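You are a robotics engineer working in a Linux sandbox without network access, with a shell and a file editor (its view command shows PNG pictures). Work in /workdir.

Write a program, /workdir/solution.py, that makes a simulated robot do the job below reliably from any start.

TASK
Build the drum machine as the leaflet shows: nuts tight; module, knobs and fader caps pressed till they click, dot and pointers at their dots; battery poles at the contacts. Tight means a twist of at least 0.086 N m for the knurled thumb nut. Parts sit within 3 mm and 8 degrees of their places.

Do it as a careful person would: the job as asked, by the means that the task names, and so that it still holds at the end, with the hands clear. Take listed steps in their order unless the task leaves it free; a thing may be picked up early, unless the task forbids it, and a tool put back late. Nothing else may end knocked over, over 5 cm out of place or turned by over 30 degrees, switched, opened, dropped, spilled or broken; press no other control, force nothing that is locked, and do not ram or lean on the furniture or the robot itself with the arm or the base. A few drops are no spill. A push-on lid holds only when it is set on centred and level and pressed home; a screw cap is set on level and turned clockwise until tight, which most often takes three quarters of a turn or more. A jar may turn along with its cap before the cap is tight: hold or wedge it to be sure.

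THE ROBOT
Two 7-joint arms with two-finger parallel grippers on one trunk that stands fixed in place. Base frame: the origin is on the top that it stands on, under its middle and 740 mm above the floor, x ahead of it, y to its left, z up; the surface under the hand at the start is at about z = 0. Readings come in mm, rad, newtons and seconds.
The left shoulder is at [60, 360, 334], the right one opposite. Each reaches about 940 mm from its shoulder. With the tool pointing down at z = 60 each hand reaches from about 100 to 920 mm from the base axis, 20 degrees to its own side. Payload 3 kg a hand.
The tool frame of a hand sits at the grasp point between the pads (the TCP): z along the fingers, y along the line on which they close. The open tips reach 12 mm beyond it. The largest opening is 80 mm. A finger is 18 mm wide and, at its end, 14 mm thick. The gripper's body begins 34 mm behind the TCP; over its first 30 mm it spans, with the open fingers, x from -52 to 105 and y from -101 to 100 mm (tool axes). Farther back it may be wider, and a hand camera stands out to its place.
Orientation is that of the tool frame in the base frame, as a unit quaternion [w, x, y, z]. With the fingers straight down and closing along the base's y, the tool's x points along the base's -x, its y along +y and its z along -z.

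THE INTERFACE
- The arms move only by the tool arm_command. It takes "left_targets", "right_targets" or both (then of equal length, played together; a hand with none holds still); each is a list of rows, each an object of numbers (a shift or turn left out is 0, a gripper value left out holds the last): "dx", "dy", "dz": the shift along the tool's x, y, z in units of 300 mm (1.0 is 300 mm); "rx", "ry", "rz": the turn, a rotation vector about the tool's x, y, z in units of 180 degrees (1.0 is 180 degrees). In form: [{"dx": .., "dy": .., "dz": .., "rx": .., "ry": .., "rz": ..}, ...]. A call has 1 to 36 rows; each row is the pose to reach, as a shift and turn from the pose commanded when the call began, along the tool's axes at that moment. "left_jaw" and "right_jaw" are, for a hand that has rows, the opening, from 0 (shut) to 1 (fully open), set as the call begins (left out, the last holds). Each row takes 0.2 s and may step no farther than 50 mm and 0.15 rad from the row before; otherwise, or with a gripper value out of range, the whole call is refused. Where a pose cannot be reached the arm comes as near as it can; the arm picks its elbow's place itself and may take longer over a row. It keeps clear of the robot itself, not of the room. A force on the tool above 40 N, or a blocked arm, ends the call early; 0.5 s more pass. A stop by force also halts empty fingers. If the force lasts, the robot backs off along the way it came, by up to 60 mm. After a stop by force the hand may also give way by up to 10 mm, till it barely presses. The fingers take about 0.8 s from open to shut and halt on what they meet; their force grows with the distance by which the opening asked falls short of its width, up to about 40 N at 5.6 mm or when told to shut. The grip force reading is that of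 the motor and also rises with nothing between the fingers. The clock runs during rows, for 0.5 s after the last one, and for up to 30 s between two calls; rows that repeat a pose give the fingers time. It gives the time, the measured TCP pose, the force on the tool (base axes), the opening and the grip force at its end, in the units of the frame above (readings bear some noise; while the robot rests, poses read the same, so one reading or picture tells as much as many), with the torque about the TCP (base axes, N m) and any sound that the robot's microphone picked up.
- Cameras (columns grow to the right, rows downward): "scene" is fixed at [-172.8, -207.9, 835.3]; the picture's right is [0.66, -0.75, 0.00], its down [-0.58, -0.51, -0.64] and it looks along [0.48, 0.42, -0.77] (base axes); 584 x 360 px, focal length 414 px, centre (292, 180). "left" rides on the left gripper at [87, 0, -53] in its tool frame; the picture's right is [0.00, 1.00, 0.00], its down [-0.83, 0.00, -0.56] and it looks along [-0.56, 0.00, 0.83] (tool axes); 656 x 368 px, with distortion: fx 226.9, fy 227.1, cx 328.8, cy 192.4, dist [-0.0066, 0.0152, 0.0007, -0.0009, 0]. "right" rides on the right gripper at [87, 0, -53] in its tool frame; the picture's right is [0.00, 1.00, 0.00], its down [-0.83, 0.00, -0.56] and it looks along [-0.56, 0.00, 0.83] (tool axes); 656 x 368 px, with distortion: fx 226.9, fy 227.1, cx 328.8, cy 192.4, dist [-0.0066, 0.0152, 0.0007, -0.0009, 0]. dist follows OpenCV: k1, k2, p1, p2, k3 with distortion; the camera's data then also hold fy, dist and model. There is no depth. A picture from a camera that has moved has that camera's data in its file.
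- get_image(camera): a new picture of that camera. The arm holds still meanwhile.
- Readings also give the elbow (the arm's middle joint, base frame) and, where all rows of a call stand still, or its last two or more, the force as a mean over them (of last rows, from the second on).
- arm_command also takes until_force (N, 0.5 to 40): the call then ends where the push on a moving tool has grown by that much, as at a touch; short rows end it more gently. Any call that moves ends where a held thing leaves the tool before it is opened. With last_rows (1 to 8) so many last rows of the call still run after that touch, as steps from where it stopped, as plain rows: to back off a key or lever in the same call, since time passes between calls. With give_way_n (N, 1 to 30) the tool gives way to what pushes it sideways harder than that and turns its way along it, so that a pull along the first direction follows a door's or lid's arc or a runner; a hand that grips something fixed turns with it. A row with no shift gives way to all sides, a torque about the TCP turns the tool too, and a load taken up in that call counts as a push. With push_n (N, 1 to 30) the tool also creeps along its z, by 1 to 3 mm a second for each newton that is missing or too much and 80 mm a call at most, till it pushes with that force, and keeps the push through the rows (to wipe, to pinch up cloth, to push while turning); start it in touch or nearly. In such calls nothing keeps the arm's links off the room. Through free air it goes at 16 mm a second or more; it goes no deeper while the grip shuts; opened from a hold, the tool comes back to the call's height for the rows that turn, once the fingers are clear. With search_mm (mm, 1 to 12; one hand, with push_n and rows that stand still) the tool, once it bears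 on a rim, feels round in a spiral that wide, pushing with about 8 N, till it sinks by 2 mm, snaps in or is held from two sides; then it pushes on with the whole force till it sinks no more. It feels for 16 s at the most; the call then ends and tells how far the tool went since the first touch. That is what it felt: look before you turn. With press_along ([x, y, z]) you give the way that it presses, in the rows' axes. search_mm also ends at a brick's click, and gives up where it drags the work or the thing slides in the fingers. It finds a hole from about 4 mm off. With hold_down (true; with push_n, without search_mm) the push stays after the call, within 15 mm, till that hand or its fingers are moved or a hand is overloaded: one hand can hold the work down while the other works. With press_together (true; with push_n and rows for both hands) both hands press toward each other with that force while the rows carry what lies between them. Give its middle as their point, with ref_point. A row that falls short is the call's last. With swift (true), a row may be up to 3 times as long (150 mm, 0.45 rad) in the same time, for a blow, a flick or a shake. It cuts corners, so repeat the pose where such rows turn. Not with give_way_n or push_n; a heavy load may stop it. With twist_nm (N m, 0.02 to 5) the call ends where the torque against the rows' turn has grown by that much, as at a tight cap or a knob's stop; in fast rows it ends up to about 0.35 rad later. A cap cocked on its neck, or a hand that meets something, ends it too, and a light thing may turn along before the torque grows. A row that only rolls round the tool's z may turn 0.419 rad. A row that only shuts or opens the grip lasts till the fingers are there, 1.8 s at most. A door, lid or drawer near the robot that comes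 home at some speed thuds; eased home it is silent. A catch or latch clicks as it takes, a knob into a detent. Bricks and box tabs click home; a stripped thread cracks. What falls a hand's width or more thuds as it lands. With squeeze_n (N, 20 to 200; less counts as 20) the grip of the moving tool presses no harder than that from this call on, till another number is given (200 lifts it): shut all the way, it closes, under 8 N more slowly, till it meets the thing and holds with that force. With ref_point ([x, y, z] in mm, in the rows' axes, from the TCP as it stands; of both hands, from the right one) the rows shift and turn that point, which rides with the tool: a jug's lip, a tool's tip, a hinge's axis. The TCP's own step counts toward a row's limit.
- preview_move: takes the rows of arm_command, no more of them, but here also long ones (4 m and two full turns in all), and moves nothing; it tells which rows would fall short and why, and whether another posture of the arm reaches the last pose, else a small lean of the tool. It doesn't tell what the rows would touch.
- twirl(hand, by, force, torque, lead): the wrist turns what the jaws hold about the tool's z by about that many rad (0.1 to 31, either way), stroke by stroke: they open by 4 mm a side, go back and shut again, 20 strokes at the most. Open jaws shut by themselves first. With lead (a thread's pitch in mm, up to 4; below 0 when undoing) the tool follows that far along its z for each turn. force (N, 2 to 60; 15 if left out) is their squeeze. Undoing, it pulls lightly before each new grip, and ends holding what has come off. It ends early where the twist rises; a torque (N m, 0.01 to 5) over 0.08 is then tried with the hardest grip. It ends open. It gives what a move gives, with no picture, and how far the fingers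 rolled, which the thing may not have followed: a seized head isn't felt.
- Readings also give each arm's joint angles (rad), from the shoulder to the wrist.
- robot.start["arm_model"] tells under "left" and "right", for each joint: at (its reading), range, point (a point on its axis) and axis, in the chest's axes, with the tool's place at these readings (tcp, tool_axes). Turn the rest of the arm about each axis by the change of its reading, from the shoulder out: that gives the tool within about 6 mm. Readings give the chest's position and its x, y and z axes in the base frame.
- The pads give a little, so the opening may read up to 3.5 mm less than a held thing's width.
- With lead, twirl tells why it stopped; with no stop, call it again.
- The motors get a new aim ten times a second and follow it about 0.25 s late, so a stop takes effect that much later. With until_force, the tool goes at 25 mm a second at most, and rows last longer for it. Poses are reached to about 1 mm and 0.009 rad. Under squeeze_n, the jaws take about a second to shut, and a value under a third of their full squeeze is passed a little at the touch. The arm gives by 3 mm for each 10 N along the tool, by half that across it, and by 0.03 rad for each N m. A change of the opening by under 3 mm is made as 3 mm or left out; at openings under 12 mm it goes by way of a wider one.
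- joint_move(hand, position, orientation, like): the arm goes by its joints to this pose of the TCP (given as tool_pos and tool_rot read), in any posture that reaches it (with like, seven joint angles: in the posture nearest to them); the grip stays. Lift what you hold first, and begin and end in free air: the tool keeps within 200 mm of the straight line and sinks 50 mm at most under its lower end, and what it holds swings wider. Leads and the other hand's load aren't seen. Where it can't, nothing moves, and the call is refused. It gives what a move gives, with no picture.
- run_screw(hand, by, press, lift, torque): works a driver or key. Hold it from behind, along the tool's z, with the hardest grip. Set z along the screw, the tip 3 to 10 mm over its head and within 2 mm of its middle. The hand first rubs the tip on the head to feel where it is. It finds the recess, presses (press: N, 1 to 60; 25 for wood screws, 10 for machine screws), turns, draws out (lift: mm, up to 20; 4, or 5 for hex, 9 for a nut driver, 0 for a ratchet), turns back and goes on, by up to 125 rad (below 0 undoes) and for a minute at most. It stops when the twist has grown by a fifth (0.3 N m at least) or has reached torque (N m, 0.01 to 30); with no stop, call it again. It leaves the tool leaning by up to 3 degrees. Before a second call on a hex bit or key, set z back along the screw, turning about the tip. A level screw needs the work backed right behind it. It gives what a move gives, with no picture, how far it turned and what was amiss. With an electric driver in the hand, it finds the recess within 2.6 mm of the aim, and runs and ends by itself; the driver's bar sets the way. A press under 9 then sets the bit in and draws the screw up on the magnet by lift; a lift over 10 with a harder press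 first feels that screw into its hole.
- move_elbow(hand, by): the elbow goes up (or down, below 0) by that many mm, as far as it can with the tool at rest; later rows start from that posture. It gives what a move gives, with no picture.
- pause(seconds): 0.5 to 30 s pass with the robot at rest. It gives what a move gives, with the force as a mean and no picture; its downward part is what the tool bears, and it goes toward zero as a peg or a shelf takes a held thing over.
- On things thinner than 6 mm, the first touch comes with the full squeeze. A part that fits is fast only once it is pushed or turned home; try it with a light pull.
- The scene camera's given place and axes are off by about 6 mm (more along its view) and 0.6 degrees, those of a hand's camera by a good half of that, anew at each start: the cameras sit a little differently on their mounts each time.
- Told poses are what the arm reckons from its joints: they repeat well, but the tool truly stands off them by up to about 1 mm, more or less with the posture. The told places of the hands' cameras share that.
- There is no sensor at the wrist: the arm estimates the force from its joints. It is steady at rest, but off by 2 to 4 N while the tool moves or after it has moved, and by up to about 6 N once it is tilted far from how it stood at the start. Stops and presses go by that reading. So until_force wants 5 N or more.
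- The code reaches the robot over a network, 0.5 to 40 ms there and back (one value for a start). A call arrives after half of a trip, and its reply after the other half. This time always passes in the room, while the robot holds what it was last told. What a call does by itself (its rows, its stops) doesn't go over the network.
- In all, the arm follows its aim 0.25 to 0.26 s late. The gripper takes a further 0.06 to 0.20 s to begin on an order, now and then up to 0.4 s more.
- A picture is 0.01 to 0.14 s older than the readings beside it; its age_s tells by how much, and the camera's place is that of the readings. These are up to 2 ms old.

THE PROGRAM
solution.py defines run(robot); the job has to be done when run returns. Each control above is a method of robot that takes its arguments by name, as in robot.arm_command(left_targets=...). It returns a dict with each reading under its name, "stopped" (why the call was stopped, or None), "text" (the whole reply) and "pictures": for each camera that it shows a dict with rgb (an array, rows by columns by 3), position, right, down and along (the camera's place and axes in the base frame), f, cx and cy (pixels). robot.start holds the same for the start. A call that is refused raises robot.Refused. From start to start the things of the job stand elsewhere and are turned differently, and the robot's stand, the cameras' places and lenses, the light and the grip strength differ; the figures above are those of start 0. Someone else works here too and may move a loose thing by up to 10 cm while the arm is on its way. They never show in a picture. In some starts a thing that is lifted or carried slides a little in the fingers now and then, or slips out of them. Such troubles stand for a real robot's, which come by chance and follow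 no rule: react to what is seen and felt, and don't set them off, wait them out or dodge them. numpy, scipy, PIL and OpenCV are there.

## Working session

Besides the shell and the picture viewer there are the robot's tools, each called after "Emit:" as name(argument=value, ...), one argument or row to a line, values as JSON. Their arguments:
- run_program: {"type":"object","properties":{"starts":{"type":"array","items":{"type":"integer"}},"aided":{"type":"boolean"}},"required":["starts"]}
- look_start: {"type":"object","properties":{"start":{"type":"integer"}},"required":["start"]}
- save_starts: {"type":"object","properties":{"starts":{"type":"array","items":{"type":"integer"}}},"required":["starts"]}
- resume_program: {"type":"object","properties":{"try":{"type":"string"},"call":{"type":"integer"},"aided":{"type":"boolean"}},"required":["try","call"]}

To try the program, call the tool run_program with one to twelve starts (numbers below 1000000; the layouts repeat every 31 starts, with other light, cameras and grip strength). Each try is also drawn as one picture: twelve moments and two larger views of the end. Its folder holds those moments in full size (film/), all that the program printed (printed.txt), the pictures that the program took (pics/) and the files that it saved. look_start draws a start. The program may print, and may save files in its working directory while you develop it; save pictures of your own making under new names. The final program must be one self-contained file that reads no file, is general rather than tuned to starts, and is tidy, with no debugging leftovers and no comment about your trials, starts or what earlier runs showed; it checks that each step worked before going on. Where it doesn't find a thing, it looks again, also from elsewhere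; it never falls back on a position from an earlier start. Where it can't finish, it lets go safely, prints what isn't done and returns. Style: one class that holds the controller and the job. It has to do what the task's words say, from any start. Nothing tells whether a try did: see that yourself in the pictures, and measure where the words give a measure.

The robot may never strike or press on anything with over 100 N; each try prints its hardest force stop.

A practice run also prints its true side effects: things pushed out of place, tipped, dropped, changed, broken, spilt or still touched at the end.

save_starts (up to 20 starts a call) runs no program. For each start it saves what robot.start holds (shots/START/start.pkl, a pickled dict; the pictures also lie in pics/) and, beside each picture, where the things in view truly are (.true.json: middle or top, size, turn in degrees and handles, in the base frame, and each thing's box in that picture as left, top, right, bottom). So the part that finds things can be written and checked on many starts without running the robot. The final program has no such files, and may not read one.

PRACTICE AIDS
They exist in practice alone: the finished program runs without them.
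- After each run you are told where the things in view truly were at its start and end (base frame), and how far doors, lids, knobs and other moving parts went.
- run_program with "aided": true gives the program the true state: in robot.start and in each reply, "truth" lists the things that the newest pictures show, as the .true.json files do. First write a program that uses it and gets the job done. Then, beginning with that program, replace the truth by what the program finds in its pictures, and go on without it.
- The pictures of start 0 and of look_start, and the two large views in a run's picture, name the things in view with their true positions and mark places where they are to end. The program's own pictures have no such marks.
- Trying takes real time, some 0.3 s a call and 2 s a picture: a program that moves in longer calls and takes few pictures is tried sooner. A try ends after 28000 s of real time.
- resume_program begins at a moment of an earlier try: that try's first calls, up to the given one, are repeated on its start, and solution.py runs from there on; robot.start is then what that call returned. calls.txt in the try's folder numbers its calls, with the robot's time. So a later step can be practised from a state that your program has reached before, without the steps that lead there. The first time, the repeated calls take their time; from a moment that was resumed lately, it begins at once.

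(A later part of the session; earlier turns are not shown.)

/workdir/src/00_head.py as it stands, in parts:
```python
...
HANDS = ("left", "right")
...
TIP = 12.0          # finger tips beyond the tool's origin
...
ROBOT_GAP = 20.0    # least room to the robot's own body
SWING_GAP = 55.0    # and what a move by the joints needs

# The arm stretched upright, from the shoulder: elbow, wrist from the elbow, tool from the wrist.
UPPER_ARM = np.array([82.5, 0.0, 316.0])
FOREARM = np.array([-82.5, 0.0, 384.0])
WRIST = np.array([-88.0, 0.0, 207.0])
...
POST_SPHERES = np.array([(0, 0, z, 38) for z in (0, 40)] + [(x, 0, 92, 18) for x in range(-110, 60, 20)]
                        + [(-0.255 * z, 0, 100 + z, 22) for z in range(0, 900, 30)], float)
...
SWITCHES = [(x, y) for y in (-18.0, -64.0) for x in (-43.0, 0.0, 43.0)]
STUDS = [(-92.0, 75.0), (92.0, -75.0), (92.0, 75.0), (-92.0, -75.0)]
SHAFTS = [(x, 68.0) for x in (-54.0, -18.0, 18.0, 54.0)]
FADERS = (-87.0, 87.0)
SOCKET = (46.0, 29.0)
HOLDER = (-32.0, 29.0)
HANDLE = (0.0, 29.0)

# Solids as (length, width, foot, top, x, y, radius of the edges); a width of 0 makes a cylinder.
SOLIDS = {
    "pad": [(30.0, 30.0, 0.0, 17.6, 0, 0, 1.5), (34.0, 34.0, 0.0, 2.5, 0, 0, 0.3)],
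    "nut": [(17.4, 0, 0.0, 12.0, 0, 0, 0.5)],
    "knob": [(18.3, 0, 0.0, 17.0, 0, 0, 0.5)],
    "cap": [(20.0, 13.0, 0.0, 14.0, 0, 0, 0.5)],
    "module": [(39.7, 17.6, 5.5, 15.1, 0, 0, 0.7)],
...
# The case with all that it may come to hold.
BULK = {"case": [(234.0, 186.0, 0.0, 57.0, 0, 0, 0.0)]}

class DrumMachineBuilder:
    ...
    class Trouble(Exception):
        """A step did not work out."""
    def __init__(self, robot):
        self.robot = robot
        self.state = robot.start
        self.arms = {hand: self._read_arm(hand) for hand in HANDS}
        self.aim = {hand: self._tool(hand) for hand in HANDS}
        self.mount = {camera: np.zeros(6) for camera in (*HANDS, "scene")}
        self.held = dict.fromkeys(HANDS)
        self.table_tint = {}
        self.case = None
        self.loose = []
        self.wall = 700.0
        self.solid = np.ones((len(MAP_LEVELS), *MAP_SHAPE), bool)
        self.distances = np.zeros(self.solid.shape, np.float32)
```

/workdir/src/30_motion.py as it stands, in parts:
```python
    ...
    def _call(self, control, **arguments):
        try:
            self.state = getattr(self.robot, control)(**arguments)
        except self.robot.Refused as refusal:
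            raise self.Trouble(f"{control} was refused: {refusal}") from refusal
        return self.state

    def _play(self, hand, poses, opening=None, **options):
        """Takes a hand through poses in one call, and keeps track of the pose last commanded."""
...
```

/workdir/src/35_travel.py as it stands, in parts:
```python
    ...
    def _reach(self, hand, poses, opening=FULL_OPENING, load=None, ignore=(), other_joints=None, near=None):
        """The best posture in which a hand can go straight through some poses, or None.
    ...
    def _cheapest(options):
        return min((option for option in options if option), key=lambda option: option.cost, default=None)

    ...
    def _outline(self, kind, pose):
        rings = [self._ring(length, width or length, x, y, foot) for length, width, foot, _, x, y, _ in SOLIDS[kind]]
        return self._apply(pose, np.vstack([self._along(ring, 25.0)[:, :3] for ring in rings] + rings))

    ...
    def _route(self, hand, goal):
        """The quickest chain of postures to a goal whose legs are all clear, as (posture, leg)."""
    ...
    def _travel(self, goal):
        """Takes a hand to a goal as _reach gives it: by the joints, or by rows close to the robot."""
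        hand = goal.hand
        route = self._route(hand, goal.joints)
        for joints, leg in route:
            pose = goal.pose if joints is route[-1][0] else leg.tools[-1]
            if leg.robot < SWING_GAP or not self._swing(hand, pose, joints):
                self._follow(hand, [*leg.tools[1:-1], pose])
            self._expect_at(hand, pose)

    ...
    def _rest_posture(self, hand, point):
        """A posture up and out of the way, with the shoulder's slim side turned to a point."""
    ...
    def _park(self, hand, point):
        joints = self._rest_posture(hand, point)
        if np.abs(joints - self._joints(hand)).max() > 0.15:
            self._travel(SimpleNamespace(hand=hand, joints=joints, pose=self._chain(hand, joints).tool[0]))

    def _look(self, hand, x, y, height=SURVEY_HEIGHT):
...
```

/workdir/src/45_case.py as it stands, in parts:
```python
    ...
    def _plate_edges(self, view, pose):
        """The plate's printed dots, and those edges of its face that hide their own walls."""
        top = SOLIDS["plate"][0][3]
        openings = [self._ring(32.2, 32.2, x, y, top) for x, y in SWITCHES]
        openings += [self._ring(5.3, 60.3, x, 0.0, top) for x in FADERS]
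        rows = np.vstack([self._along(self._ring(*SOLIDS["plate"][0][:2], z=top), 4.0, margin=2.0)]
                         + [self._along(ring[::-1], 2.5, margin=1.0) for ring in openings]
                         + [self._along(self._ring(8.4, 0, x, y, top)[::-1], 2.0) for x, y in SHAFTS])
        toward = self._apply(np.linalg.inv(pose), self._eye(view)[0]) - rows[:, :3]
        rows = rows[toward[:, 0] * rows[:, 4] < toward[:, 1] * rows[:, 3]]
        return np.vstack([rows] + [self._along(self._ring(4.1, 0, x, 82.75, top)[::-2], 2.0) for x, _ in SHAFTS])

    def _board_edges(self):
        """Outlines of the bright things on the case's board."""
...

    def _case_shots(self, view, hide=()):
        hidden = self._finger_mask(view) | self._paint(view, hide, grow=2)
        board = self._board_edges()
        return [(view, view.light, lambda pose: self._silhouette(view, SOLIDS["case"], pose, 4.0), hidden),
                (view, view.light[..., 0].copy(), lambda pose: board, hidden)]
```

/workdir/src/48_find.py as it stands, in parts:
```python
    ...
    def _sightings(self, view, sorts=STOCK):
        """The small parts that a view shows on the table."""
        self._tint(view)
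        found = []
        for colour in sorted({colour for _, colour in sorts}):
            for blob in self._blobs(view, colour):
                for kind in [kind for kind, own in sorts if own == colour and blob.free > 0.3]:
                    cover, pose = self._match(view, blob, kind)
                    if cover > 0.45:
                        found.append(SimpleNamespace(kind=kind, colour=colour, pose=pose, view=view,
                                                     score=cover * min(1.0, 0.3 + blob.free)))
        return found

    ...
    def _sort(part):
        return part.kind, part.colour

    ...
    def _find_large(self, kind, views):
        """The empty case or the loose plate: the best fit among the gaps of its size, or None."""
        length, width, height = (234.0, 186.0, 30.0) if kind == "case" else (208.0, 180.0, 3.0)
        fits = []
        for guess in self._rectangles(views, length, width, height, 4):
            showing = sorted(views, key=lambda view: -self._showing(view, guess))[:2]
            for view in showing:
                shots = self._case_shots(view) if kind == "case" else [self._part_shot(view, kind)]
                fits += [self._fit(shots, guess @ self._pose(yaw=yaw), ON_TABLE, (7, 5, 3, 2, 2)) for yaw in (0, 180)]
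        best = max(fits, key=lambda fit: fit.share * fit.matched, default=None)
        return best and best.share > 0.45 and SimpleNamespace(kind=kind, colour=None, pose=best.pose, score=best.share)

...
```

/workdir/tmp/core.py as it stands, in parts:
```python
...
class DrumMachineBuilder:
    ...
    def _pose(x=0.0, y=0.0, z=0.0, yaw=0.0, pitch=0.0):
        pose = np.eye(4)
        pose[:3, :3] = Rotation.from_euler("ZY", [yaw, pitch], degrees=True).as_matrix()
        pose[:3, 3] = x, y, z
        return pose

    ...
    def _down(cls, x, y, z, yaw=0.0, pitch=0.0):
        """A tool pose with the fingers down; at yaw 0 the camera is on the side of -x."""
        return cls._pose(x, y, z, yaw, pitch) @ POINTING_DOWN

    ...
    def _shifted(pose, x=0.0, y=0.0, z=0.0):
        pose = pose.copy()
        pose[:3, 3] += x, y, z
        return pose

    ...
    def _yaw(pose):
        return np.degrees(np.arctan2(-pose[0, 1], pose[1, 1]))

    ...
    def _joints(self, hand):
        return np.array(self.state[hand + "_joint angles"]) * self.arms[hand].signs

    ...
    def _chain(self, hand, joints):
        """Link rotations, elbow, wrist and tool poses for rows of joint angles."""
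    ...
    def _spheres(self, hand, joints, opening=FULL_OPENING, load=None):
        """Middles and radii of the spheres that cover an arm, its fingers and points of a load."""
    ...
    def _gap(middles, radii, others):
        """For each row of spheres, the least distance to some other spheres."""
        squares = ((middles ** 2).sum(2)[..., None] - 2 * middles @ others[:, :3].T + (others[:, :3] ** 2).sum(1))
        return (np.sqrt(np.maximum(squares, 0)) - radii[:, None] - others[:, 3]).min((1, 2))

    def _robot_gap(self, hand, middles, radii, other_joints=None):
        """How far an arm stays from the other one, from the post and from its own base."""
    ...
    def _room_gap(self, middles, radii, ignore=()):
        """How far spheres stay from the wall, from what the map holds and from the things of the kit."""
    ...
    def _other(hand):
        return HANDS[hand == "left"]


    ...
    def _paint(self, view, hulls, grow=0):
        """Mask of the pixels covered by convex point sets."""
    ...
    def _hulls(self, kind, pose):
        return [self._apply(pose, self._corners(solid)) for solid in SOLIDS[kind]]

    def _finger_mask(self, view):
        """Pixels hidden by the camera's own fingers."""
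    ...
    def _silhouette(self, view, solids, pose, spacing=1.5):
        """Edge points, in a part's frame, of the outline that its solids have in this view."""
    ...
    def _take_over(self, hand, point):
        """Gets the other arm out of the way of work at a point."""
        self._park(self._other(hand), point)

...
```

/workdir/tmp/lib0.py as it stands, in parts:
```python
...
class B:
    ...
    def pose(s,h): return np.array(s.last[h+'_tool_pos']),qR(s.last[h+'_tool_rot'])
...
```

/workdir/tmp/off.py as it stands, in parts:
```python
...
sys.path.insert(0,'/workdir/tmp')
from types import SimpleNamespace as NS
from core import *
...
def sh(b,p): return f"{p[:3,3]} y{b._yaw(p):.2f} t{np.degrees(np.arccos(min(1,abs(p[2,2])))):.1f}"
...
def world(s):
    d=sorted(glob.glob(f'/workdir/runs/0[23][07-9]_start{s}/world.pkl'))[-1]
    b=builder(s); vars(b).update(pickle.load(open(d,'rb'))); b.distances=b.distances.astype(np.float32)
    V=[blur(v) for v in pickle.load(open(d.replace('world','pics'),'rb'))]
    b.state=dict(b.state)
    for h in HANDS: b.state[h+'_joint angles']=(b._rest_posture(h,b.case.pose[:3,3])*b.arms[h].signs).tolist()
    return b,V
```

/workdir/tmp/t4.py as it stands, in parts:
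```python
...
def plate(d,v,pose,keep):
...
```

```bash
cd /workdir && python3 - <<'EOF'
import re
p='src/00_head.py'; s=open(p).read()
s=s.replace('''SWING_GAP = 55.0    # and what a move by the joints needs
''','''SWING_GAP = 55.0    # and what a move by the joints needs
GRIP_ROOM = 6.0     # between each open finger and the part that it is to take
CARRY_HEIGHT = 75.0     # of a carried part's foot: over all of the kit
ATTEMPTS = 14       # at each step of the job
''')
s=s.replace('''FADERS = (-87.0, 87.0)
''','''STEMS = [(-87.0, -13.0), (87.0, 12.0)]
''')
s=s.replace('''# Solids as (length''','''# The job in the leaflet's order: each part's kind and colour, and where its foot is to be.
STEPS = [SimpleNamespace(kind=kind, colour=colour, seat=(*place, height)) for kind, colours, places, height in [
    ("module", ["purple"], [SOCKET], 17.2),
    ("battery", ["orange"], [HOLDER], 18.0),
    ("pad", ["blue", "yellow", "red", "red", "blue", "yellow"], SWITCHES, 28.0),
    ("plate", ["cream"], [(0.0, 0.0)], 36.0),
    ("nut", ["yellow"] * 4, STUDS, 39.0),
    ("knob", ["black", "teal", "black", "teal"], SHAFTS, 40.0),
    ("cap", ["orange"] * 2, STEMS, 40.0)] for colour, place in zip(colours, places)]

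# How the parts are handled. tips: height of the finger tips over the foot. grips, seats: yaws of
# the tool on the part and in the case. turn: degrees by which the part may sit turned. entry,
# rest: height of the foot where the part meets its seat, and where it comes to rest. push: newtons
# that make it click. free: how far the jaws open to let go of it.
HANDLING = {kind: SimpleNamespace(tips=tips, grips=grips, seats=seats or grips, turn=turn, entry=entry, rest=rest,
                                  push=push, free=free)
            for kind, tips, grips, seats, turn, entry, rest, push, free in [
                ("module", 7.5, (0, 180), None, 360, 24.0, 18.2, 24, 5.0),
                ("battery", 10.0, (0, 180), None, 360, 28.0, 18.0, 0, 3.8),
                ("pad", 11.0, (0, 90, 180, 270), (0, 180), 90, 36.0, 30.0, 0, 5.0),
                ("plate", 5.5, (0, 180), None, 360, 52.0, 36.0, 0, 8.0),
                ("nut", 3.0, range(0, 360, 30), None, 30, 47.0, 43.5, 0, 9.0),
                ("knob", 5.0, (40, 140, 220, 320), None, 360, 52.0, 41.3, 24, 6.0),
                ("cap", 3.0, (0, 90, 180, 270), None, 180, 49.0, 40.9, 14, 8.0)]}
FREE_RUN = 2060.0       # degrees that a nut runs down its stud before it bears
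NUT_TORQUE = 0.13       # N m, half as much again as a tight nut needs
PITCH = 0.8

# Solids as (length''')
s=s.replace('''BULK = {"case": [(234.0, 186.0, 0.0, 57.0, 0, 0, 0.0)]}''','''BULK = {"case": [(234.0, 186.0, 0.0, 39.0, 0, 0, 0.0), (202.0, 168.0, 39.0, 54.0, 0, 0, 0.0),
                 (127.0, 19.0, 54.0, 57.0, 0, 68.0, 0.0)]}''')
s=s.replace('''        self.held = dict.fromkeys(HANDS)
''','''        self.held = dict.fromkeys(HANDS)
        self.parked = set()
        self.clicks = 0
''').replace('''        self.loose = []
''','''        self.loose = []
        self.done = []
''')
open(p,'w').write(s)

p='src/45_case.py'; s=open(p).read()
s=s.replace("for x in FADERS]","for x, _ in STEMS]")
s=s[:s.index("    def _case_shots")]+'''    def _case_shots(self, view, hide=()):
        """Shots of the case's outline, and of its face as it is by now: the board or the plate."""
        fitted = [hull for step in self.done if step.kind != "plate" for hull in self._hulls(step.kind, self._seat(step))]
        hidden = self._finger_mask(view) | self._paint(view, [*hide, *fitted], grow=2)
        outline = view, view.light, lambda pose: self._silhouette(view, SOLIDS["case"], pose, 4.0), hidden
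        for step in self.done:
            if step.kind == "plate":
                return [outline, (view, view.light.min(2), lambda pose: self._plate_edges(
                    view, pose @ self._pose(*step.seat)) + [*step.seat, 0, 0, 0], hidden)]
        board = self._board_edges()
        return [outline, (view, view.light[..., 0].copy(), lambda pose: board, hidden)]

    def _seat(self, step, turn=0.0):
        return self.case.pose @ self._pose(*step.seat, turn)
'''
open(p,'w').write(s)

p='src/30_motion.py'; s=open(p).read()
s=s.replace('''            raise self.Trouble(f"{control} was refused: {refusal}") from refusal
        return self.state
''','''            raise self.Trouble(f"{control} was refused: {refusal}") from refusal
        self.clicks += any(sound in self.state["text"].partition("heard:")[2] for sound in ("snap", "click"))
        return self.state
''')
open(p,'w').write(s)

p='src/35_travel.py'; s=open(p).read()
s=s.replace('''        route = self._route(hand, goal.joints)
''','''        route = self._route(hand, goal.joints)
        self.parked.discard(hand)
''')
s=s.replace('''        joints = self._rest_posture(hand, point)
        if np.abs(joints - self._joints(hand)).max() > 0.15:
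            self._travel(SimpleNamespace(hand=hand, joints=joints, pose=self._chain(hand, joints).tool[0]))
''','''        if hand in self.parked and np.linalg.norm(point[:2] - self.arms[hand].shoulder[:2]) > 480:
            return
        joints = self._rest_posture(hand, point)
        if np.abs(joints - self._joints(hand)).max() > 0.15:
            self._travel(SimpleNamespace(hand=hand, joints=joints, pose=self._chain(hand, joints).tool[0]))
        self.parked.add(hand)
''')
s=s.replace('''        found = []
        for joints in np.linspace(start, end, 4):''','''        found = []
        for joints in np.linspace(start, end, 4):''')
open(p,'w').write(s)

p='src/48_find.py'; s=open(p).read()
s=s.replace('SimpleNamespace(kind=kind, colour=None, pose=best.pose, score=best.share)','SimpleNamespace(kind=kind, colour="cream", pose=best.pose, score=best.share)')
open(p,'w').write(s)
EOF
cat > src/55_plan.py <<'EOF'

    # ------------------------------------------------------------------ plans

    def _grip(self, kind, yaw, lean=0.0):
        """A tool pose on a part, in the part's frame."""
        height = HANDLING[kind].tips + 5 * np.cos(np.radians(lean)) + 9 * abs(np.sin(np.radians(lean)))
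        middle = HANDLE if kind == "plate" else (0.0, 0.0)
        return self._down(*middle, height, yaw, lean) @ self._pose(z=5 - TIP)

    @staticmethod
    def _span(kind, grip):
        """The width of a part between the fingers."""
        length, width = SOLIDS[kind][kind == "plate"][:2]
        return width if width and abs(grip[1, 1]) > 0.7 else length

    def _dip(self, hand, pose, foot, opening, ignore, near=None):
        """The goal from which a hand goes straight down to a pose, where its part's foot is that high."""
        return self._reach(hand, [pose, self._shifted(pose, z=CARRY_HEIGHT - foot)], opening, ignore=ignore, near=near,
                           other_joints=self._rest_posture(self._other(hand), pose[:3, 3]))

    def _picks(self, hand, part, yaws, leans=(0,), ignore=()):
        """The ways in which a hand can take a part."""
        picks = []
        for yaw, lean in product(yaws, leans):
            grip = self._grip(part.kind, yaw, lean)
            opening = self._span(part.kind, grip) + 2 * GRIP_ROOM
            pick = self._dip(hand, part.pose @ grip, part.pose[2, 3], opening, [part, *ignore], self._joints(hand))
            if pick:
                vars(pick).update(part=part, yaw=yaw, grip=grip, opening=opening, cost=pick.cost + abs(lean) / 15)
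                picks.append(pick)
        return picks

    def _seatings(self, hand, step):
        """The ways in which a hand can bring a part to a step's seat."""
        way = HANDLING[step.kind]
        seatings = []
        for yaw in way.seats:
            grip = self._grip(step.kind, yaw)
            seating = self._dip(hand, self._seat(step) @ grip, step.seat[2], self._span(step.kind, grip) + way.free,
                                [self.case])
            if seating and step.kind == "nut":
                back, on = self._stroke(hand, seating.joints, self._rest_posture(self._other(hand), seating.pose[:3, 3]))
                seating.cost += 400 / (back + on) - on / 400 if back + on >= 60 and on >= 30 else np.inf
            if seating and np.isfinite(seating.cost):
                seating.yaw = yaw
                seatings.append(seating)
        return seatings

    def _stroke(self, hand, joints, other_joints=None):
        """By how many degrees a hand in some posture can roll anticlockwise and clockwise."""
        rolls = np.arange(-260, 261, 5)
        sweep = joints + np.outer(np.radians(rolls), np.eye(7)[6])
        middles, radii = self._spheres(hand, sweep, 30.0)
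        limits = self.arms[hand].limits[6]
        clear = ((self._robot_gap(hand, middles, radii, other_joints) > ROBOT_GAP + 4)
                 & (self._room_gap(middles, radii, [self.case]) > 8)
                 & (np.abs(sweep[:, 6] - limits.mean()) < np.ptp(limits) / 2 - 0.6))
        stretches = ndimage.label(clear | (rolls == 0))[0]
        window = rolls[stretches == stretches[rolls == 0]]
        return -window[0], window[-1]

    def _plan(self, parts, step, seatings, ignore=()):
        """The cheapest way to take one of some parts straight to a step's seat, or None."""
        way = HANDLING[step.kind]
        return self._cheapest(
            SimpleNamespace(pick=pick, seating=seating, turn=seating.yaw - pick.yaw,
                            cost=pick.cost + seating.cost + 0.3 * np.abs(pick.joints - seating.joints).sum()
                            + (hand in self.parked) - getattr(part, "measured", False))
            for hand in HANDS if seatings[hand] for part in parts
            for pick in self._picks(hand, part, way.grips, ignore=ignore)
            for seating in seatings[hand] if (seating.yaw - pick.yaw) % way.turn == 0)

    def _spots(self, part, yaw):
        """Free places on the table for a part, the handiest first."""
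        places = np.array(list(product(range(140, 560, 20), range(-600, 701, 20), [0.0])))
        outline = self._outline(part.kind, self._pose(yaw=yaw)) * [1, 1, 0]
        points = places[:, None] + np.vstack([outline, outline / 2, outline[:4] * 0]) + [0, 0, 3]
        bases = np.vstack([POST_SPHERES[:2], *map(self._base_spheres, HANDS)])
        radii = np.zeros(points.shape[1])
        room = np.minimum(self._room_gap(points, radii, [part]), self._gap(points, radii, bases))
        reaches = np.array([np.linalg.norm(places[:, :2] - arm.shoulder[:2], axis=1) for arm in self.arms.values()])
        cost = (np.linalg.norm(places - part.pose[:3, 3], axis=1) - 3 * np.minimum(room, 60)
                + 3 * np.maximum(np.abs(reaches - 520) - 200, 0).sum(0))
        cost[room < (8 if part.kind == "plate" else 28)] = np.inf
        return [self._pose(*places[index], yaw) for index in np.argsort(cost)[:40:5] if np.isfinite(cost[index])]

    def _relay_plan(self, parts, step, seatings):
        """A way to set one of some parts down where it can be taken straight to a step's seat, or None."""
        yaws = range(0, 360, 30 if step.kind in ("nut", "knob") else 90)
        picks = [pick for hand in HANDS for part in parts
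                 for pick in self._picks(hand, part, yaws, (0, -12, 12, -25, 25))]
        for pick in sorted(picks, key=lambda pick: pick.cost)[:5]:
            for turn in (0, 30, -30, 90, -90, 180):
                for spot in self._spots(pick.part, self._yaw(pick.part.pose) + turn):
                    drop = self._dip(pick.hand, spot @ pick.grip, 0.0, pick.opening, [pick.part], pick.joints)
                    moved = SimpleNamespace(kind=step.kind, pose=spot)
                    if drop and self._plan([moved], step, seatings, ignore=[pick.part]):
                        return SimpleNamespace(pick=pick, drop=drop, spot=spot)
        return None
EOF
sed -i 's/^from types import SimpleNamespace/from itertools import product\nfrom types import SimpleNamespace/' src/00_head.py
./build.sh
cat > tmp/t24.py <<'EOF'
from off import *
import time
class P(DrumMachineBuilder):
    def setq(self,h,q): self.state[h+'_joint angles']=(q*self.arms[h].signs).tolist()
    def _travel(self,goal):
        r=self._route(goal.hand,goal.joints); self.parked.discard(goal.hand); self.setq(goal.hand,goal.joints)
        self.note+=f" [{goal.hand[0]}{len(r)}{'r' if min(l.robot for _,l in r)<SWING_GAP else ''}{'' if min(l.tools[:,2,2].max() for _,l in r)<-.97 else ' tilt%d'%np.degrees(np.arccos(-max(l.tools[:,2,2].max() for _,l in r)))}]"
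    def take(self,pick):
        h=pick.hand; self._take_over(h,pick.pose[:3,3]); self._travel(pick)
        self.loose=[p for p in self.loose if p is not pick.part]; self.held[h]=NS(thing=pick.part,pose=np.linalg.inv(pick.grip)); self.state[h+'_width']=pick.opening-12
def run(s,verbose):
    b,V=world(s); b.__class__=P; b.parked=set(HANDS); t0=time.process_time(); out=[]
    for p in b.loose:
        if p.kind=='plate': p.colour='cream'
    for step in STEPS:
        b.note=''; flag=False
        parts=[p for p in b.loose if b._sort(p)==b._sort(step)]
        try:
            if not parts: raise b.Trouble('no part')
            seatings={h:b._seatings(h,step) for h in HANDS}
            if not any(seatings.values()): raise b.Trouble('no seating')
            plan=b._plan(parts,step,seatings)
            if not plan:
                flag=True
                r=b._relay_plan(parts,step,seatings)
                if not r: raise b.Trouble('no relay '+str([p.pose[:2,3] for p in parts]))
                b.note+=f" RELAY {r.pick.hand} {sh(b,r.pick.part.pose)} grip {sh(b,r.pick.grip)} -> {sh(b,r.spot)}"
                b.take(r.pick); b._take_over(r.pick.hand,r.spot[:3,3]); b._travel(r.drop); b.held[r.pick.hand]=None; r.pick.part.pose=r.spot; b.loose.append(r.pick.part)
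                plan=b._plan(parts,step,seatings)
            h=plan.pick.hand
            b.take(plan.pick); b._take_over(h,plan.seating.pose[:3,3]); b._travel(plan.seating); b.held[h]=None
            b.note+=f" {h} cost {plan.cost:.1f} pick {plan.pick.pose[:2,3].round()} q5 {plan.pick.joints[4]:.1f}->{plan.seating.joints[4]:.1f}"+(f" stroke {b._stroke(h,plan.seating.joints)}" if step.kind=='nut' else '')
            flag|=plan.cost>9 or abs(plan.pick.joints[4])>1 or abs(plan.seating.joints[4])>1
        except b.Trouble as e:
            b.note+=' TROUBLE '+str(e); flag=True; b.held=dict.fromkeys(HANDS)
        out.append(h[0] if 'TROUBLE' not in b.note else '!')
        if flag or verbose: print('  ',s,step.kind,step.colour,b.note)
    print(s,''.join(out),'case',sh(b,b.case.pose),'cpu',round(time.process_time()-t0))
for s in sys.argv[2:]: run(int(s),int(sys.argv[1]))
EOF
cd tmp && python3 t24.py 1 5
```

```text
1150 solution.py
   5 module purple  [l2] [l2] left cost 2.2 pick [539. 363.] q5 -0.0->0.0
   5 battery orange  RELAY left [477.84 199.8    0.  ] y54.00 t0.0 grip [ 0.  0. 22.] y-90.00 t0.0 -> [440. 220.   0.] y54.00 t0.0 [l1] [l1] [l1] [l1] left cost 0.9 pick [440. 220.] q5 0.0->-0.0
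   5 pad blue  [l1] [l1] left cost 0.9 pick [ 235. -141.] q5 -0.0->0.0
   5 pad yellow  [r1] [l1] [r1] [l1] left cost 0.9 pick [ 344. -243.] q5 -0.0->-0.0
   5 pad red  [r1] [l1] [r1] [l1] left cost 0.6 pick [ 259. -201.] q5 0.0->0.0
   5 pad red  [l2] [r2] [r1] right cost 2.4 pick [ 527. -225.] q5 -0.0->0.0
   5 pad blue  [r2] [l3r] [r1r] [l1r] left cost 3.1 pick [ 152. -232.] q5 0.0->-0.0
   5 pad yellow  [r1] [l1] [r1] [l1] left cost 1.6 pick [147. -18.] q5 -0.0->0.0
   5 plate cream  [l2] [r3r] [l1r] [r1r] right cost 3.1 pick [291. 349.] q5 -0.1->-0.0
   5 nut yellow  [r1] [l1] [r1] right cost 1.9 pick [ 376. -163.] q5 0.0->0.0 stroke (np.int64(50), np.int64(205))
   5 nut yellow  [r1] [l1] [r1] right cost 1.8 pick [ 315. -161.] q5 -0.0->-0.0 stroke (np.int64(80), np.int64(170))
   5 nut yellow  [r2] [l3] [r1] [l1] left cost 3.0 pick [ 280. -261.] q5 -0.0->-0.0 stroke (np.int64(60), np.int64(195))
   5 nut yellow  RELAY right [ 535.15 -362.47    0.  ] y-0.00 t0.0 grip [ 0.73  1.26 16.61] y60.00 t12.0 -> [ 380. -280.    0.] y-0.00 t0.0 [l2] [r2] [r2] [r1] [r1] right cost 3.0 pick [ 380. -280.] q5 -0.0->-0.0 stroke (np.int64(215), np.int64(40))
   5 knob black  [r1] [l1] [r1] right cost 1.3 pick [459. -60.] q5 0.0->-0.0
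   5 knob teal  [r1] [r1] right cost 1.7 pick [ 452. -275.] q5 -0.0->-0.0
   5 knob black  [r1] [r1] right cost 2.3 pick [481.   3.] q5 -0.0->0.0
   5 knob teal  RELAY left [ 484.64 -331.52    0.  ] y-18.00 t0.0 grip [-0.73  1.26 18.61] y-60.00 t12.0 -> [ 420. -260.    0.] y-18.00 t0.0 [r2] [l3] [r1] [l1] [l1] [r1] [l1] left cost 1.2 pick [ 420. -260.] q5 0.0->-0.0
   5 cap orange  [r1] [l1] [l1] left cost 1.6 pick [ 423. -154.] q5 0.0->-0.0
   5 cap orange  [l1] [r1] [l1] left cost 1.8 pick [ 491. -148.] q5 -0.0->-0.0
5 lllllrllrrrlrrrrlll case [310.08  31.53   0.  ] y-90.29 t0.0 cpu 8
```

```bash
cd /workdir/tmp && (python3 t24.py 0 0 1 2 3 4 6 7 > o1.txt 2>&1 & python3 t24.py 0 8 9 10 11 12 13 14 15 > o2.txt 2>&1; wait); cat o1.txt o2.txt | sed 's/np.int64//g; s/ t0.0//g; s/  */ /g' | cut -c1-230
```

```text
 0 battery orange RELAY left [464.44 356.12 0. ] y-48.00 grip [-0. -1.46 23.61] y-90.00 t12.0 -> [220. 100. 0.] y-48.00 [l1] [l1] [l2] [r2] [l1] [r1] right cost 2.5 pick [220. 100.] q5 -0.0->0.0
 0 pad blue RELAY right [477.95 -61.59 -0. ] y24.00 grip [ 1.46 -0. 24.61] y180.00 t12.0 -> [460. -40. 0.] y24.00 [r2r] [r1] [r2] [l1] [r1r] right cost 2.0 pick [460. -40.] q5 -0.0->-0.0
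 0 pad yellow TROUBLE the left hand has no clear way
 0 plate cream RELAY left [208.68 561.33 0. ] y-28.56 grip [ 0. 30.46 19.11] y90.00 t12.0 -> [220. 20. 0.] y-28.56 [r3r] [l1] [r1] [l2r] [l2] [r2] [l1] [r1r] right cost 2.5 pick [234. 45.] q5 0.0->0.0
 0 nut yellow RELAY left [ 181.01 -122.92 0. ] y-0.00 grip [ 0. 0. 15.] y-0.00 -> [180. -60. 0.] y-0.00 [r3] [l2] [l1] [l2] [r2] [l1] TROUBLE the right hand has no clear way
 0 knob black RELAY right [483.76 106.46 0. ] y-90.00 grip [ 0. 0. 17.] y120.00 -> [500. 0. 0.] y-90.00 [r1] [r1] [r1] [r1] right cost 0.6 pick [500. 0.] q5 0.0->0.0
0 lrrrrrr!rlrr!rrrlrr case [319.18 280.63 0. ] y-90.06 cpu 10
 1 battery orange RELAY left [468.64 161.59 0. ] y78.00 grip [ 0. 0. 22.] y-90.00 -> [440. 300. 0.] y78.00 [l1] [l1] [l1] [l1] left cost 1.3 pick [440. 300.] q5 -0.0->0.0
 1 plate cream RELAY right [277.61 418.41 0. ] y121.76 grip [-2.96 29. 20.18] y-0.00 t25.0 -> [380. 400. 0.] y121.76 [l1] [r2r] [r1r tilt25] [r3] [l2] [l2] left cost 6.3 pick [355. 385.] q5 -2.8->0.0
 1 nut yellow [l1r] [l2r] left cost 6.0 pick [ 112. -217.] q5 0.0->2.3 stroke ((60), (195))
 1 cap orange TROUBLE no relay [array([504.79, 38.75])]
1 lllrrllrllllllllll! case [319.95 84.7 0. ] y-89.76 cpu 7
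 2 pad red RELAY right [487.26 208.96 -0. ] y24.00 grip [-1.46 0. 24.61] y-0.00 t12.0 -> [480. 200. 0.] y24.00 [r1] [r1] [r1] [l1] [r2r] right cost 2.7 pick [480. 200.] q5 -0.0->-0.2
 2 pad blue TROUBLE the left hand has no clear way
 2 pad yellow TROUBLE the left hand has no clear way
 2 plate cream RELAY left [170.38 624.54 0. ] y90.98 grip [ 1.46 29. 19.11] y-0.00 t12.0 -> [280. 580. 0.] y90.98 [r3r] [l1] [l1] [l1 tilt19] [l2] left cost 7.6 pick [251. 580.] q5 -2.9->-0.0
 2 nut yellow RELAY right [595.76 22.72 0. ] y-0.00 grip [-0.73 -1.26 16.61] y60.00 t12.0 -> [540. 0. 0.] y-0.00 [l2] [r3] [r1] [r3] [l3] [l2] left cost 3.2 pick [540. 0.] q5 0.0->-0.0 stroke ((0), (260))
 2 nut yellow RELAY right [503.57 125.73 0. ] y-0.00 grip [-1.46 0. 16.61] y-0.00 t12.0 -> [460. 120. 0.] y-0.00 [r2] [r1] [r1] [l1] [r2r] right cost 9.2 pick [460. 120.] q5 0.0->-1.0 stroke ((45), (95))
 2 knob teal RELAY left [268.81 -90.27 -0. ] y-139.00 grip [-0.73 -1.26 18.61] y60.00 t12.0 -> [260. -40. 0.] y-139.00 [r3] [l2] [l1] [l1] [l1] left cost 0.6 pick [260. -40.] q5 -0.0->-0.0
2 lrrrrr!!llrrrrrrlrr case [319.79 285.45 0. ] y-90.00 cpu 11
 3 module purple RELAY left [538.58 370.7 0. ] y-18.00 grip [-1.46 0. 21.11] y-0.00 t12.0 -> [460. 200. 0.] y-18.00 [l2] [l2] [l1] [l1] left cost 0.5 pick [460. 200.] q5 -0.0->0.0
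 3 pad red [r2] [l3] [l2] left cost 5.7 pick [ 169. -135.] q5 -0.0->2.4
 3 nut yellow [r1] [l1r] [l2r] left cost 5.2 pick [ 106. -128.] q5 0.0->2.4 stroke ((30), (225))
 3 knob teal RELAY left [ 414.33 -271.69 0. ] y-98.00 grip [-1.26 -0.73 18.61] y30.00 t12.0 -> [ 380. -240. 0.] y-98.00 [r1] [l1] [l1] [l1] [l1] left cost 0.8 pick [ 380. -240.] q5 0.0->-0.0
3 lrrrrllllllllllllrr case [316.32 92.71 0. ] y-90.40 cpu 7
 4 module purple [l2] [l2] left cost 6.1 pick [462. 438.] q5 -0.0->-2.6
 4 battery orange RELAY left [439.46 7.66 0. ] y-102.00 grip [ 0. 0. 22.] y90.00 -> [420. 220. 0.] y-102.00 [l1 tilt26] [l1] [l1] [l1] left cost 0.6 pick [420. 220.] q5 0.0->-0.0
 4 pad red RELAY left [ 46.33 -89.52 -0. ] y-0.00 grip [-0. -1.46 24.61] y90.00 t12.0 -> [ 240. -100. 0.] y-0.00 [r1] [l1r] [r1r] [l1r] [l1] [l1] left cost 1.6 pick [ 240. -100.] q5 0.1->0.0
 4 pad blue [r1] [l1r] [l2r] left cost 5.6 pick [ 212. -262.] q5 0.0->2.4
 4 pad yellow [r1] [l2] [l2] left cost 6.3 pick [ 333. -275.] q5 0.0->2.9
 4 cap orange RELAY right [486.56 39.66 0. ] y120.00 grip [ 0. 2.96 17.68] y-90.00 t25.0 -> [460. -40. 0.] y150.00 [l2] [r2] [r1 tilt25] [r2] [l1] [r1] right cost 0.8 pick [460. -40.] q5 0.0->-0.0
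4 llllllllrrrlllllllr case [269.51 87.89 0. ] y-171.88 cpu 7
 6 module purple RELAY right [483.05 111.1 0. ] y30.00 grip [-1.46 0. 21.11] y-0.00 t12.0 -> [460. 60. 0.] y30.00 [r3] [r1] [r1] [l1] [r1] right cost 0.6 pick [460. 60.] q5 -0.0->0.0
 6 battery orange [r2] [l2] [l2] left cost 6.6 pick [567. 396.] q5 0.0->-2.9
 6 pad red RELAY left [ 324.77 -262.19 -0. ] y54.00 grip [ 2.96 -0. 25.68] y180.00 t25.0 -> [ 460. -240. 0.] y54.00 [r1] [l1 tilt25] [l1 tilt25] [l1 tilt24] [r1] [l1] left cost 1.5 pick [ 460. -240.] q5 -0.0->0.0
 6 pad blue TROUBLE no relay [array([ 176.48, -301.48])]
 6 plate cream [l2] [l4r] left cost 9.2 pick [344. 422.] q5 -2.9->2.5
 6 knob black TROUBLE no part
6 rlllll!llrrrlrr!rrr case [230.05 91.72 0. ] y4.44 cpu 8
 7 module purple TROUBLE no relay [array([481.89, 316.01])]
 7 battery orange RELAY left [493.9 253.76 0. ] y162.00 grip [ 1.46 -0. 23.61] y180.00 t12.0 -> [ 400. -100. 0.] y162.00 [l2] [r1] [l1] [l1] [l1] left cost 1.5 pick [ 400. -100.] q5 -0.0->0.0
 7 pad red RELAY right [485.92 178.63 -0. ] y60.00 grip [ 0. 2.96 25.68] y90.00 t25.0 -> [480. -60. 0.] y60.00 [l2] [r3] [r2 tilt24] [r1 tilt24] [l1] [r1] right cost 0.6 pick [480. -60.] q5 0.0->0.0
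 7 pad blue RELAY right [70.81 81.39 -0. ] y48.00 grip [ 2.96 -0. 25.68] y180.00 t25.0 -> [180. -80. 0.] y48.00 [l1] [r1r tilt25] [l1] [r1r tilt25] [r1 tilt24] [l1] [r1] right cost 2.2 pick [180. -80.] q5 0.0->0.0
 7 plate cream [l1] [l3] left cost 3.8 pick [371. 416.] q5 0.0->-1.0
 7 nut yellow RELAY right [496.84 31.52 0. ] y-0.00 grip [-1.26 -0.73 16.61] y30.00 t12.0 -> [480. 60. 0.] y-0.00 [r2] [r1] [r1] [r1] right cost 2.5 pick [480. 60.] q5 -0.0->-0.0 stroke ((215), (40))
 7 cap orange TROUBLE no relay [array([483.55, 123.96])]
7 !lrrlrrllllrrrrrrr! case [319.48 166.36 0. ] y-90.61 cpu 9
 8 module purple RELAY left [647.77 182.91 0. ] y138.00 grip [ 0. 0. 19.5] y90.00 -> [540. 200. 0.] y138.00 [l2] [l1] [l1] [l2] left cost 1.8 pick [540. 200.] q5 0.1->-0.0
 8 pad red RELAY left [ 451.82 -111.27 -0. ] y54.00 grip [-0. -1.46 24.61] y-90.00 t12.0 -> [460. 60. 0.] y54.00 [r1] [l1] [l1] [l1] [r1] [l1] left cost 1.2 pick [460. 60.] q5 0.0->-0.0
 8 pad red TROUBLE no relay [array([ 156.57, -498.22])]
 8 pad yellow [l2] [r2] [r2] right cost 6.0 pick [ 395. -404.] q5 -0.0->-2.4
 8 knob black RELAY right [ 360.72 -244.01 -0. ] y-159.00 grip [ 0. 0. 17.] y-90.00 -> [ 380. -280. 0.] y-159.00 [r1] [r1] [r1] [r1] right cost 0.7 pick [ 380. -280.] q5 0.0->0.0
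 8 knob teal RELAY right [ 419.27 -462.1 0. ] y-166.00 grip [ 0. 0. 17.] y90.00 -> [ 380. -280. 0.] y-166.00 [r1] [r1] [r1] [r1] right cost 0.8 pick [ 380. -280.] q5 -0.0->-0.0
8 lllll!lrrrllrrrrrrr case [312.94 -88.14 0. ] y-90.97 cpu 7
 9 pad yellow [r2] [l3] [l2] left cost 5.9 pick [ 219. -171.] q5 0.0->-2.8
 9 pad blue [r2] [l1] [r2] right cost 5.8 pick [ 380. -236.] q5 2.8->0.0
 9 pad yellow RELAY left [106.32 -90.17 -0. ] y42.00 grip [ 0. 0. 23.] y90.00 -> [220. -80. 0.] y42.00 [r3] [l3] [r1] [l1] [l3] [r2] [r1] right cost 3.0 pick [220. -80.] q5 -0.0->-0.0
 9 plate cream [l1] TROUBLE the right hand has no clear way
 9 nut yellow [r2] [l3] TROUBLE the left hand has no clear way
 9 nut yellow RELAY right [ 587.37 -113.46 0. ] y-0.00 grip [-0.73 -1.26 16.61] y60.00 t12.0 -> [ 540. -180. 0.] y-0.00 [l2] [r2] [r1] [r1] [r2] right cost 1.9 pick [ 540. -180.] q5 -0.0->0.0 stroke ((60), (195))
 9 cap orange RELAY right [ 518.33 -108.97 0. ] y126.00 grip [ 0. 1.46 16.61] y-90.00 t12.0 -> [ 440. -100. 0.] y126.00 [r1] [r1] [r1] [l1] [r1r] right cost 1.7 pick [ 440. -100.] q5 -0.0->-0.0
9 llrlrrrr!r!lrrrrrrr case [209.73 112.59 0. ] y-147.85 cpu 9
 10 battery orange [l2] [l2] left cost 5.0 pick [525. 606.] q5 0.0->2.8
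 10 pad yellow TROUBLE the left hand has no clear way
 10 pad red TROUBLE no relay [array([489.21, 320.95])]
 10 pad yellow TROUBLE the left hand has no clear way
 10 plate cream RELAY left [239.12 567.37 0. ] y141.31 grip [-0. 26.04 20.18] y-90.00 t25.0 -> [260. 600. 0.] y141.31 [r3r] [l1 tilt25] [l2 tilt33] [l2 tilt28] [l2] left cost 7.6 pick [242. 577.] q5 2.9->0.1
 10 nut yellow RELAY right [453.88 -86.45 0. ] y-0.00 grip [ 0.73 1.26 16.61] y-120.00 t12.0 -> [440. -60. 0.] y-0.00 [r1] [r1] [r1] [l1] TROUBLE the right hand has no clear way
 10 knob black RELAY right [493.4 89.77 0. ] y-82.00 grip [ 0.73 -1.26 18.61] y120.00 t12.0 -> [460. 100. 0.] y-82.00 [r2] [l1] [r1] [r1] [l1] [r2] right cost 1.0 pick [460. 100.] q5 0.0->0.0
 10 knob black TROUBLE no relay [array([ 410.25, -710.93])]
 10 cap orange RELAY right [450.9 268.97 0. ] y114.00 grip [-0. -1.46 16.61] y-90.00 t12.0 -> [460. 260. 0.] y114.00 [l1r] [r1] [r1] [r1] [l1] [r1] right cost 1.6 pick [460. 260.] q5 0.0->0.0
10 llr!r!r!llrr!rr!rrr case [319.47 284.89 0. ] y-89.95 cpu 9
 11 pad red RELAY right [ 626.74 -179.31 -0. ] y18.00 grip [-0. -1.46 24.61] y90.00 t12.0 -> [ 540. -200. 0.] y18.00 [l2] [r2] [r1] [r1] [l1] [r2] right cost 0.7 pick [ 540. -200.] q5 0.0->-0.0
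 11 pad red TROUBLE no relay [array([77.97, 49.51])]
 11 pad yellow RELAY left [ 91.19 -71.29 -0. ] y84.00 grip [-1.46 0. 24.61] y-0.00 t12.0 -> [160. -80. 0.] y84.00 [r2] [l3r] [r1] [l1r] [l1] [r1] [l3] left cost 3.7 pick [160. -80.] q5 -0.0->-1.1
 11 nut yellow RELAY right [ 536.51 -324.57 0. ] y-0.00 grip [ 1.48 2.56 17.68] y60.00 t25.0 -> [ 440. -240. 0.] y-0.00 [r2] [r1 tilt25] [r2] [l1] [r1] right cost 2.7 pick [ 440. -240.] q5 0.0->0.0 stroke ((215), (40))
 11 knob black TROUBLE no relay [array([ 405.28, -832.46]), array([ 56.1 , -239.03])]
 11 knob black TROUBLE no relay [array([ 405.28, -832.46]), array([ 56.1 , -239.03])]
 11 cap orange RELAY right [453.68 4.93 0. ] y120.00 grip [-0. -1.46 16.61] y-90.00 t12.0 -> [ 460. -140. 0.] y120.00 [r1] [r1] [r1] [l1] [r1] right cost 0.5 pick [ 460. -140.] q5 -0.0->0.0
11 rrrlr!rllllrr!r!lrr case [312.13 95.85 0. ] y-91.34 cpu 10
 12 module purple RELAY left [478.82 481.61 0. ] y84.00 grip [ 0. 0. 19.5] y-90.00 -> [340. 40. 0.] y84.00 [l2] [l1] [l1] [l1] left cost 2.3 pick [340. 40.] q5 0.0->0.0
 12 battery orange [l1] [l2] left cost 5.0 pick [398. 452.] q5 -0.0->-2.8
 12 pad blue RELAY left [365.79 -80.56 -0. ] y6.00 grip [ 0. 1.46 24.61] y-90.00 t12.0 -> [320. -40. 0.] y6.00 [r1] [l2] [l1] [l1] [l2] left cost 5.3 pick [320. -40.] q5 0.0->2.8
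 12 pad red TROUBLE no relay [array([172.51, 255.33])]
 12 pad blue TROUBLE no relay [array([ 79.43, -18.14])]
 12 pad yellow RELAY left [111.03 -95.53 -0. ] y84.00 grip [ 0. 0. 23.] y180.00 -> [220. -40. 0.] y84.00 [r3] [l3r] [r1] [l1r] [l2] [r2] [l1] [r1] right cost 3.6 pick [220. -40.] q5 -0.0->0.0
 12 plate cream RELAY left [242.53 543.9 0. ] y-5.89 grip [ 0. 30.46 19.11] y90.00 t12.0 -> [300. 560. 0.] y-5.89 [r3] [l1] [l1] [l1] [l1] left cost 2.3 pick [303. 589.] q5 -0.0->-0.0
 12 nut yellow [l1] [r1] [l1] TROUBLE the right hand has no clear way
 12 knob black RELAY right [495.78 110.56 0. ] y-153.00 grip [ 1.46 -0. 18.61] y180.00 t12.0 -> [480. 120. 0.] y-153.00 [r1] [r1] [r1] [l1] [r1] right cost 0.7 pick [480. 120.] q5 0.0->0.0
 12 cap orange RELAY right [391.74 130.94 0. ] y60.00 grip [-2.96 0. 17.68] y-0.00 t25.0 -> [400. 80. 0.] y60.00 [l1r] [r2] [r1 tilt25] [r1 tilt25] [r1] right cost 0.5 pick [400. 80.] q5 -0.0->0.0
12 lllrr!!rllrr!rrrrrr case [322.41 280.96 0. ] y-89.00 cpu 10
 13 pad red TROUBLE no relay [array([126.42, 8.12])]
 13 nut yellow TROUBLE no relay [array([496.1 , 108.64])]
13 lllll!rrrrrr!rrrrrl case [301.68 84.98 0. ] y-93.11 cpu 6
 14 pad yellow TROUBLE no relay [array([ 114.74, -191.7 ])]
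 14 nut yellow RELAY left [ 510.55 -290.33 0. ] y-0.00 grip [ 0. 1.46 16.61] y-90.00 t12.0 -> [ 460. -240. 0.] y-0.00 [r1] [l2] [l1] [l3] [r2] [l1] [r1] right cost 3.7 pick [ 460. -240.] q5 0.0->0.0 stroke ((65), (190))
14 lrrllrr!llllrrrrrrr case [316.86 106.41 0. ] y-90.17 cpu 7
 15 battery orange RELAY left [455.45 263.81 0. ] y138.00 grip [-1.46 0. 23.61] y180.00 t12.0 -> [460. 300. 0.] y138.00 [l1] [l1] [l2] [r3] [l1] [r1] right cost 2.8 pick [460. 300.] q5 0.0->0.0
 15 pad red RELAY right [124.07 34.25 -0. ] y48.00 grip [ 1.46 -0. 24.61] y180.00 t12.0 -> [ 260. -120. 0.] y48.00 [l1] [r1r] [r1r] [r1] [l1] [r1] right cost 1.4 pick [ 260. -120.] q5 0.0->-0.1
 15 pad blue TROUBLE no relay [array([ 112.11, -209.87])]
 15 plate cream [l1] TROUBLE the right hand has no clear way
 15 knob black RELAY right [492.51 -75.14 0. ] y148.00 grip [ 0. 0. 17.] y-120.00 -> [460. -80. 0.] y148.00 [r2] [r1] [r1] [r1] right cost 0.8 pick [460. -80.] q5 -0.0->0.0
 15 cap orange TROUBLE no relay [array([481.98, 69.9 ])]
15 lrrrrr!r!rrlrrrrrr! case [306.83 95.53 0. ] y-89.78 cpu 8
```

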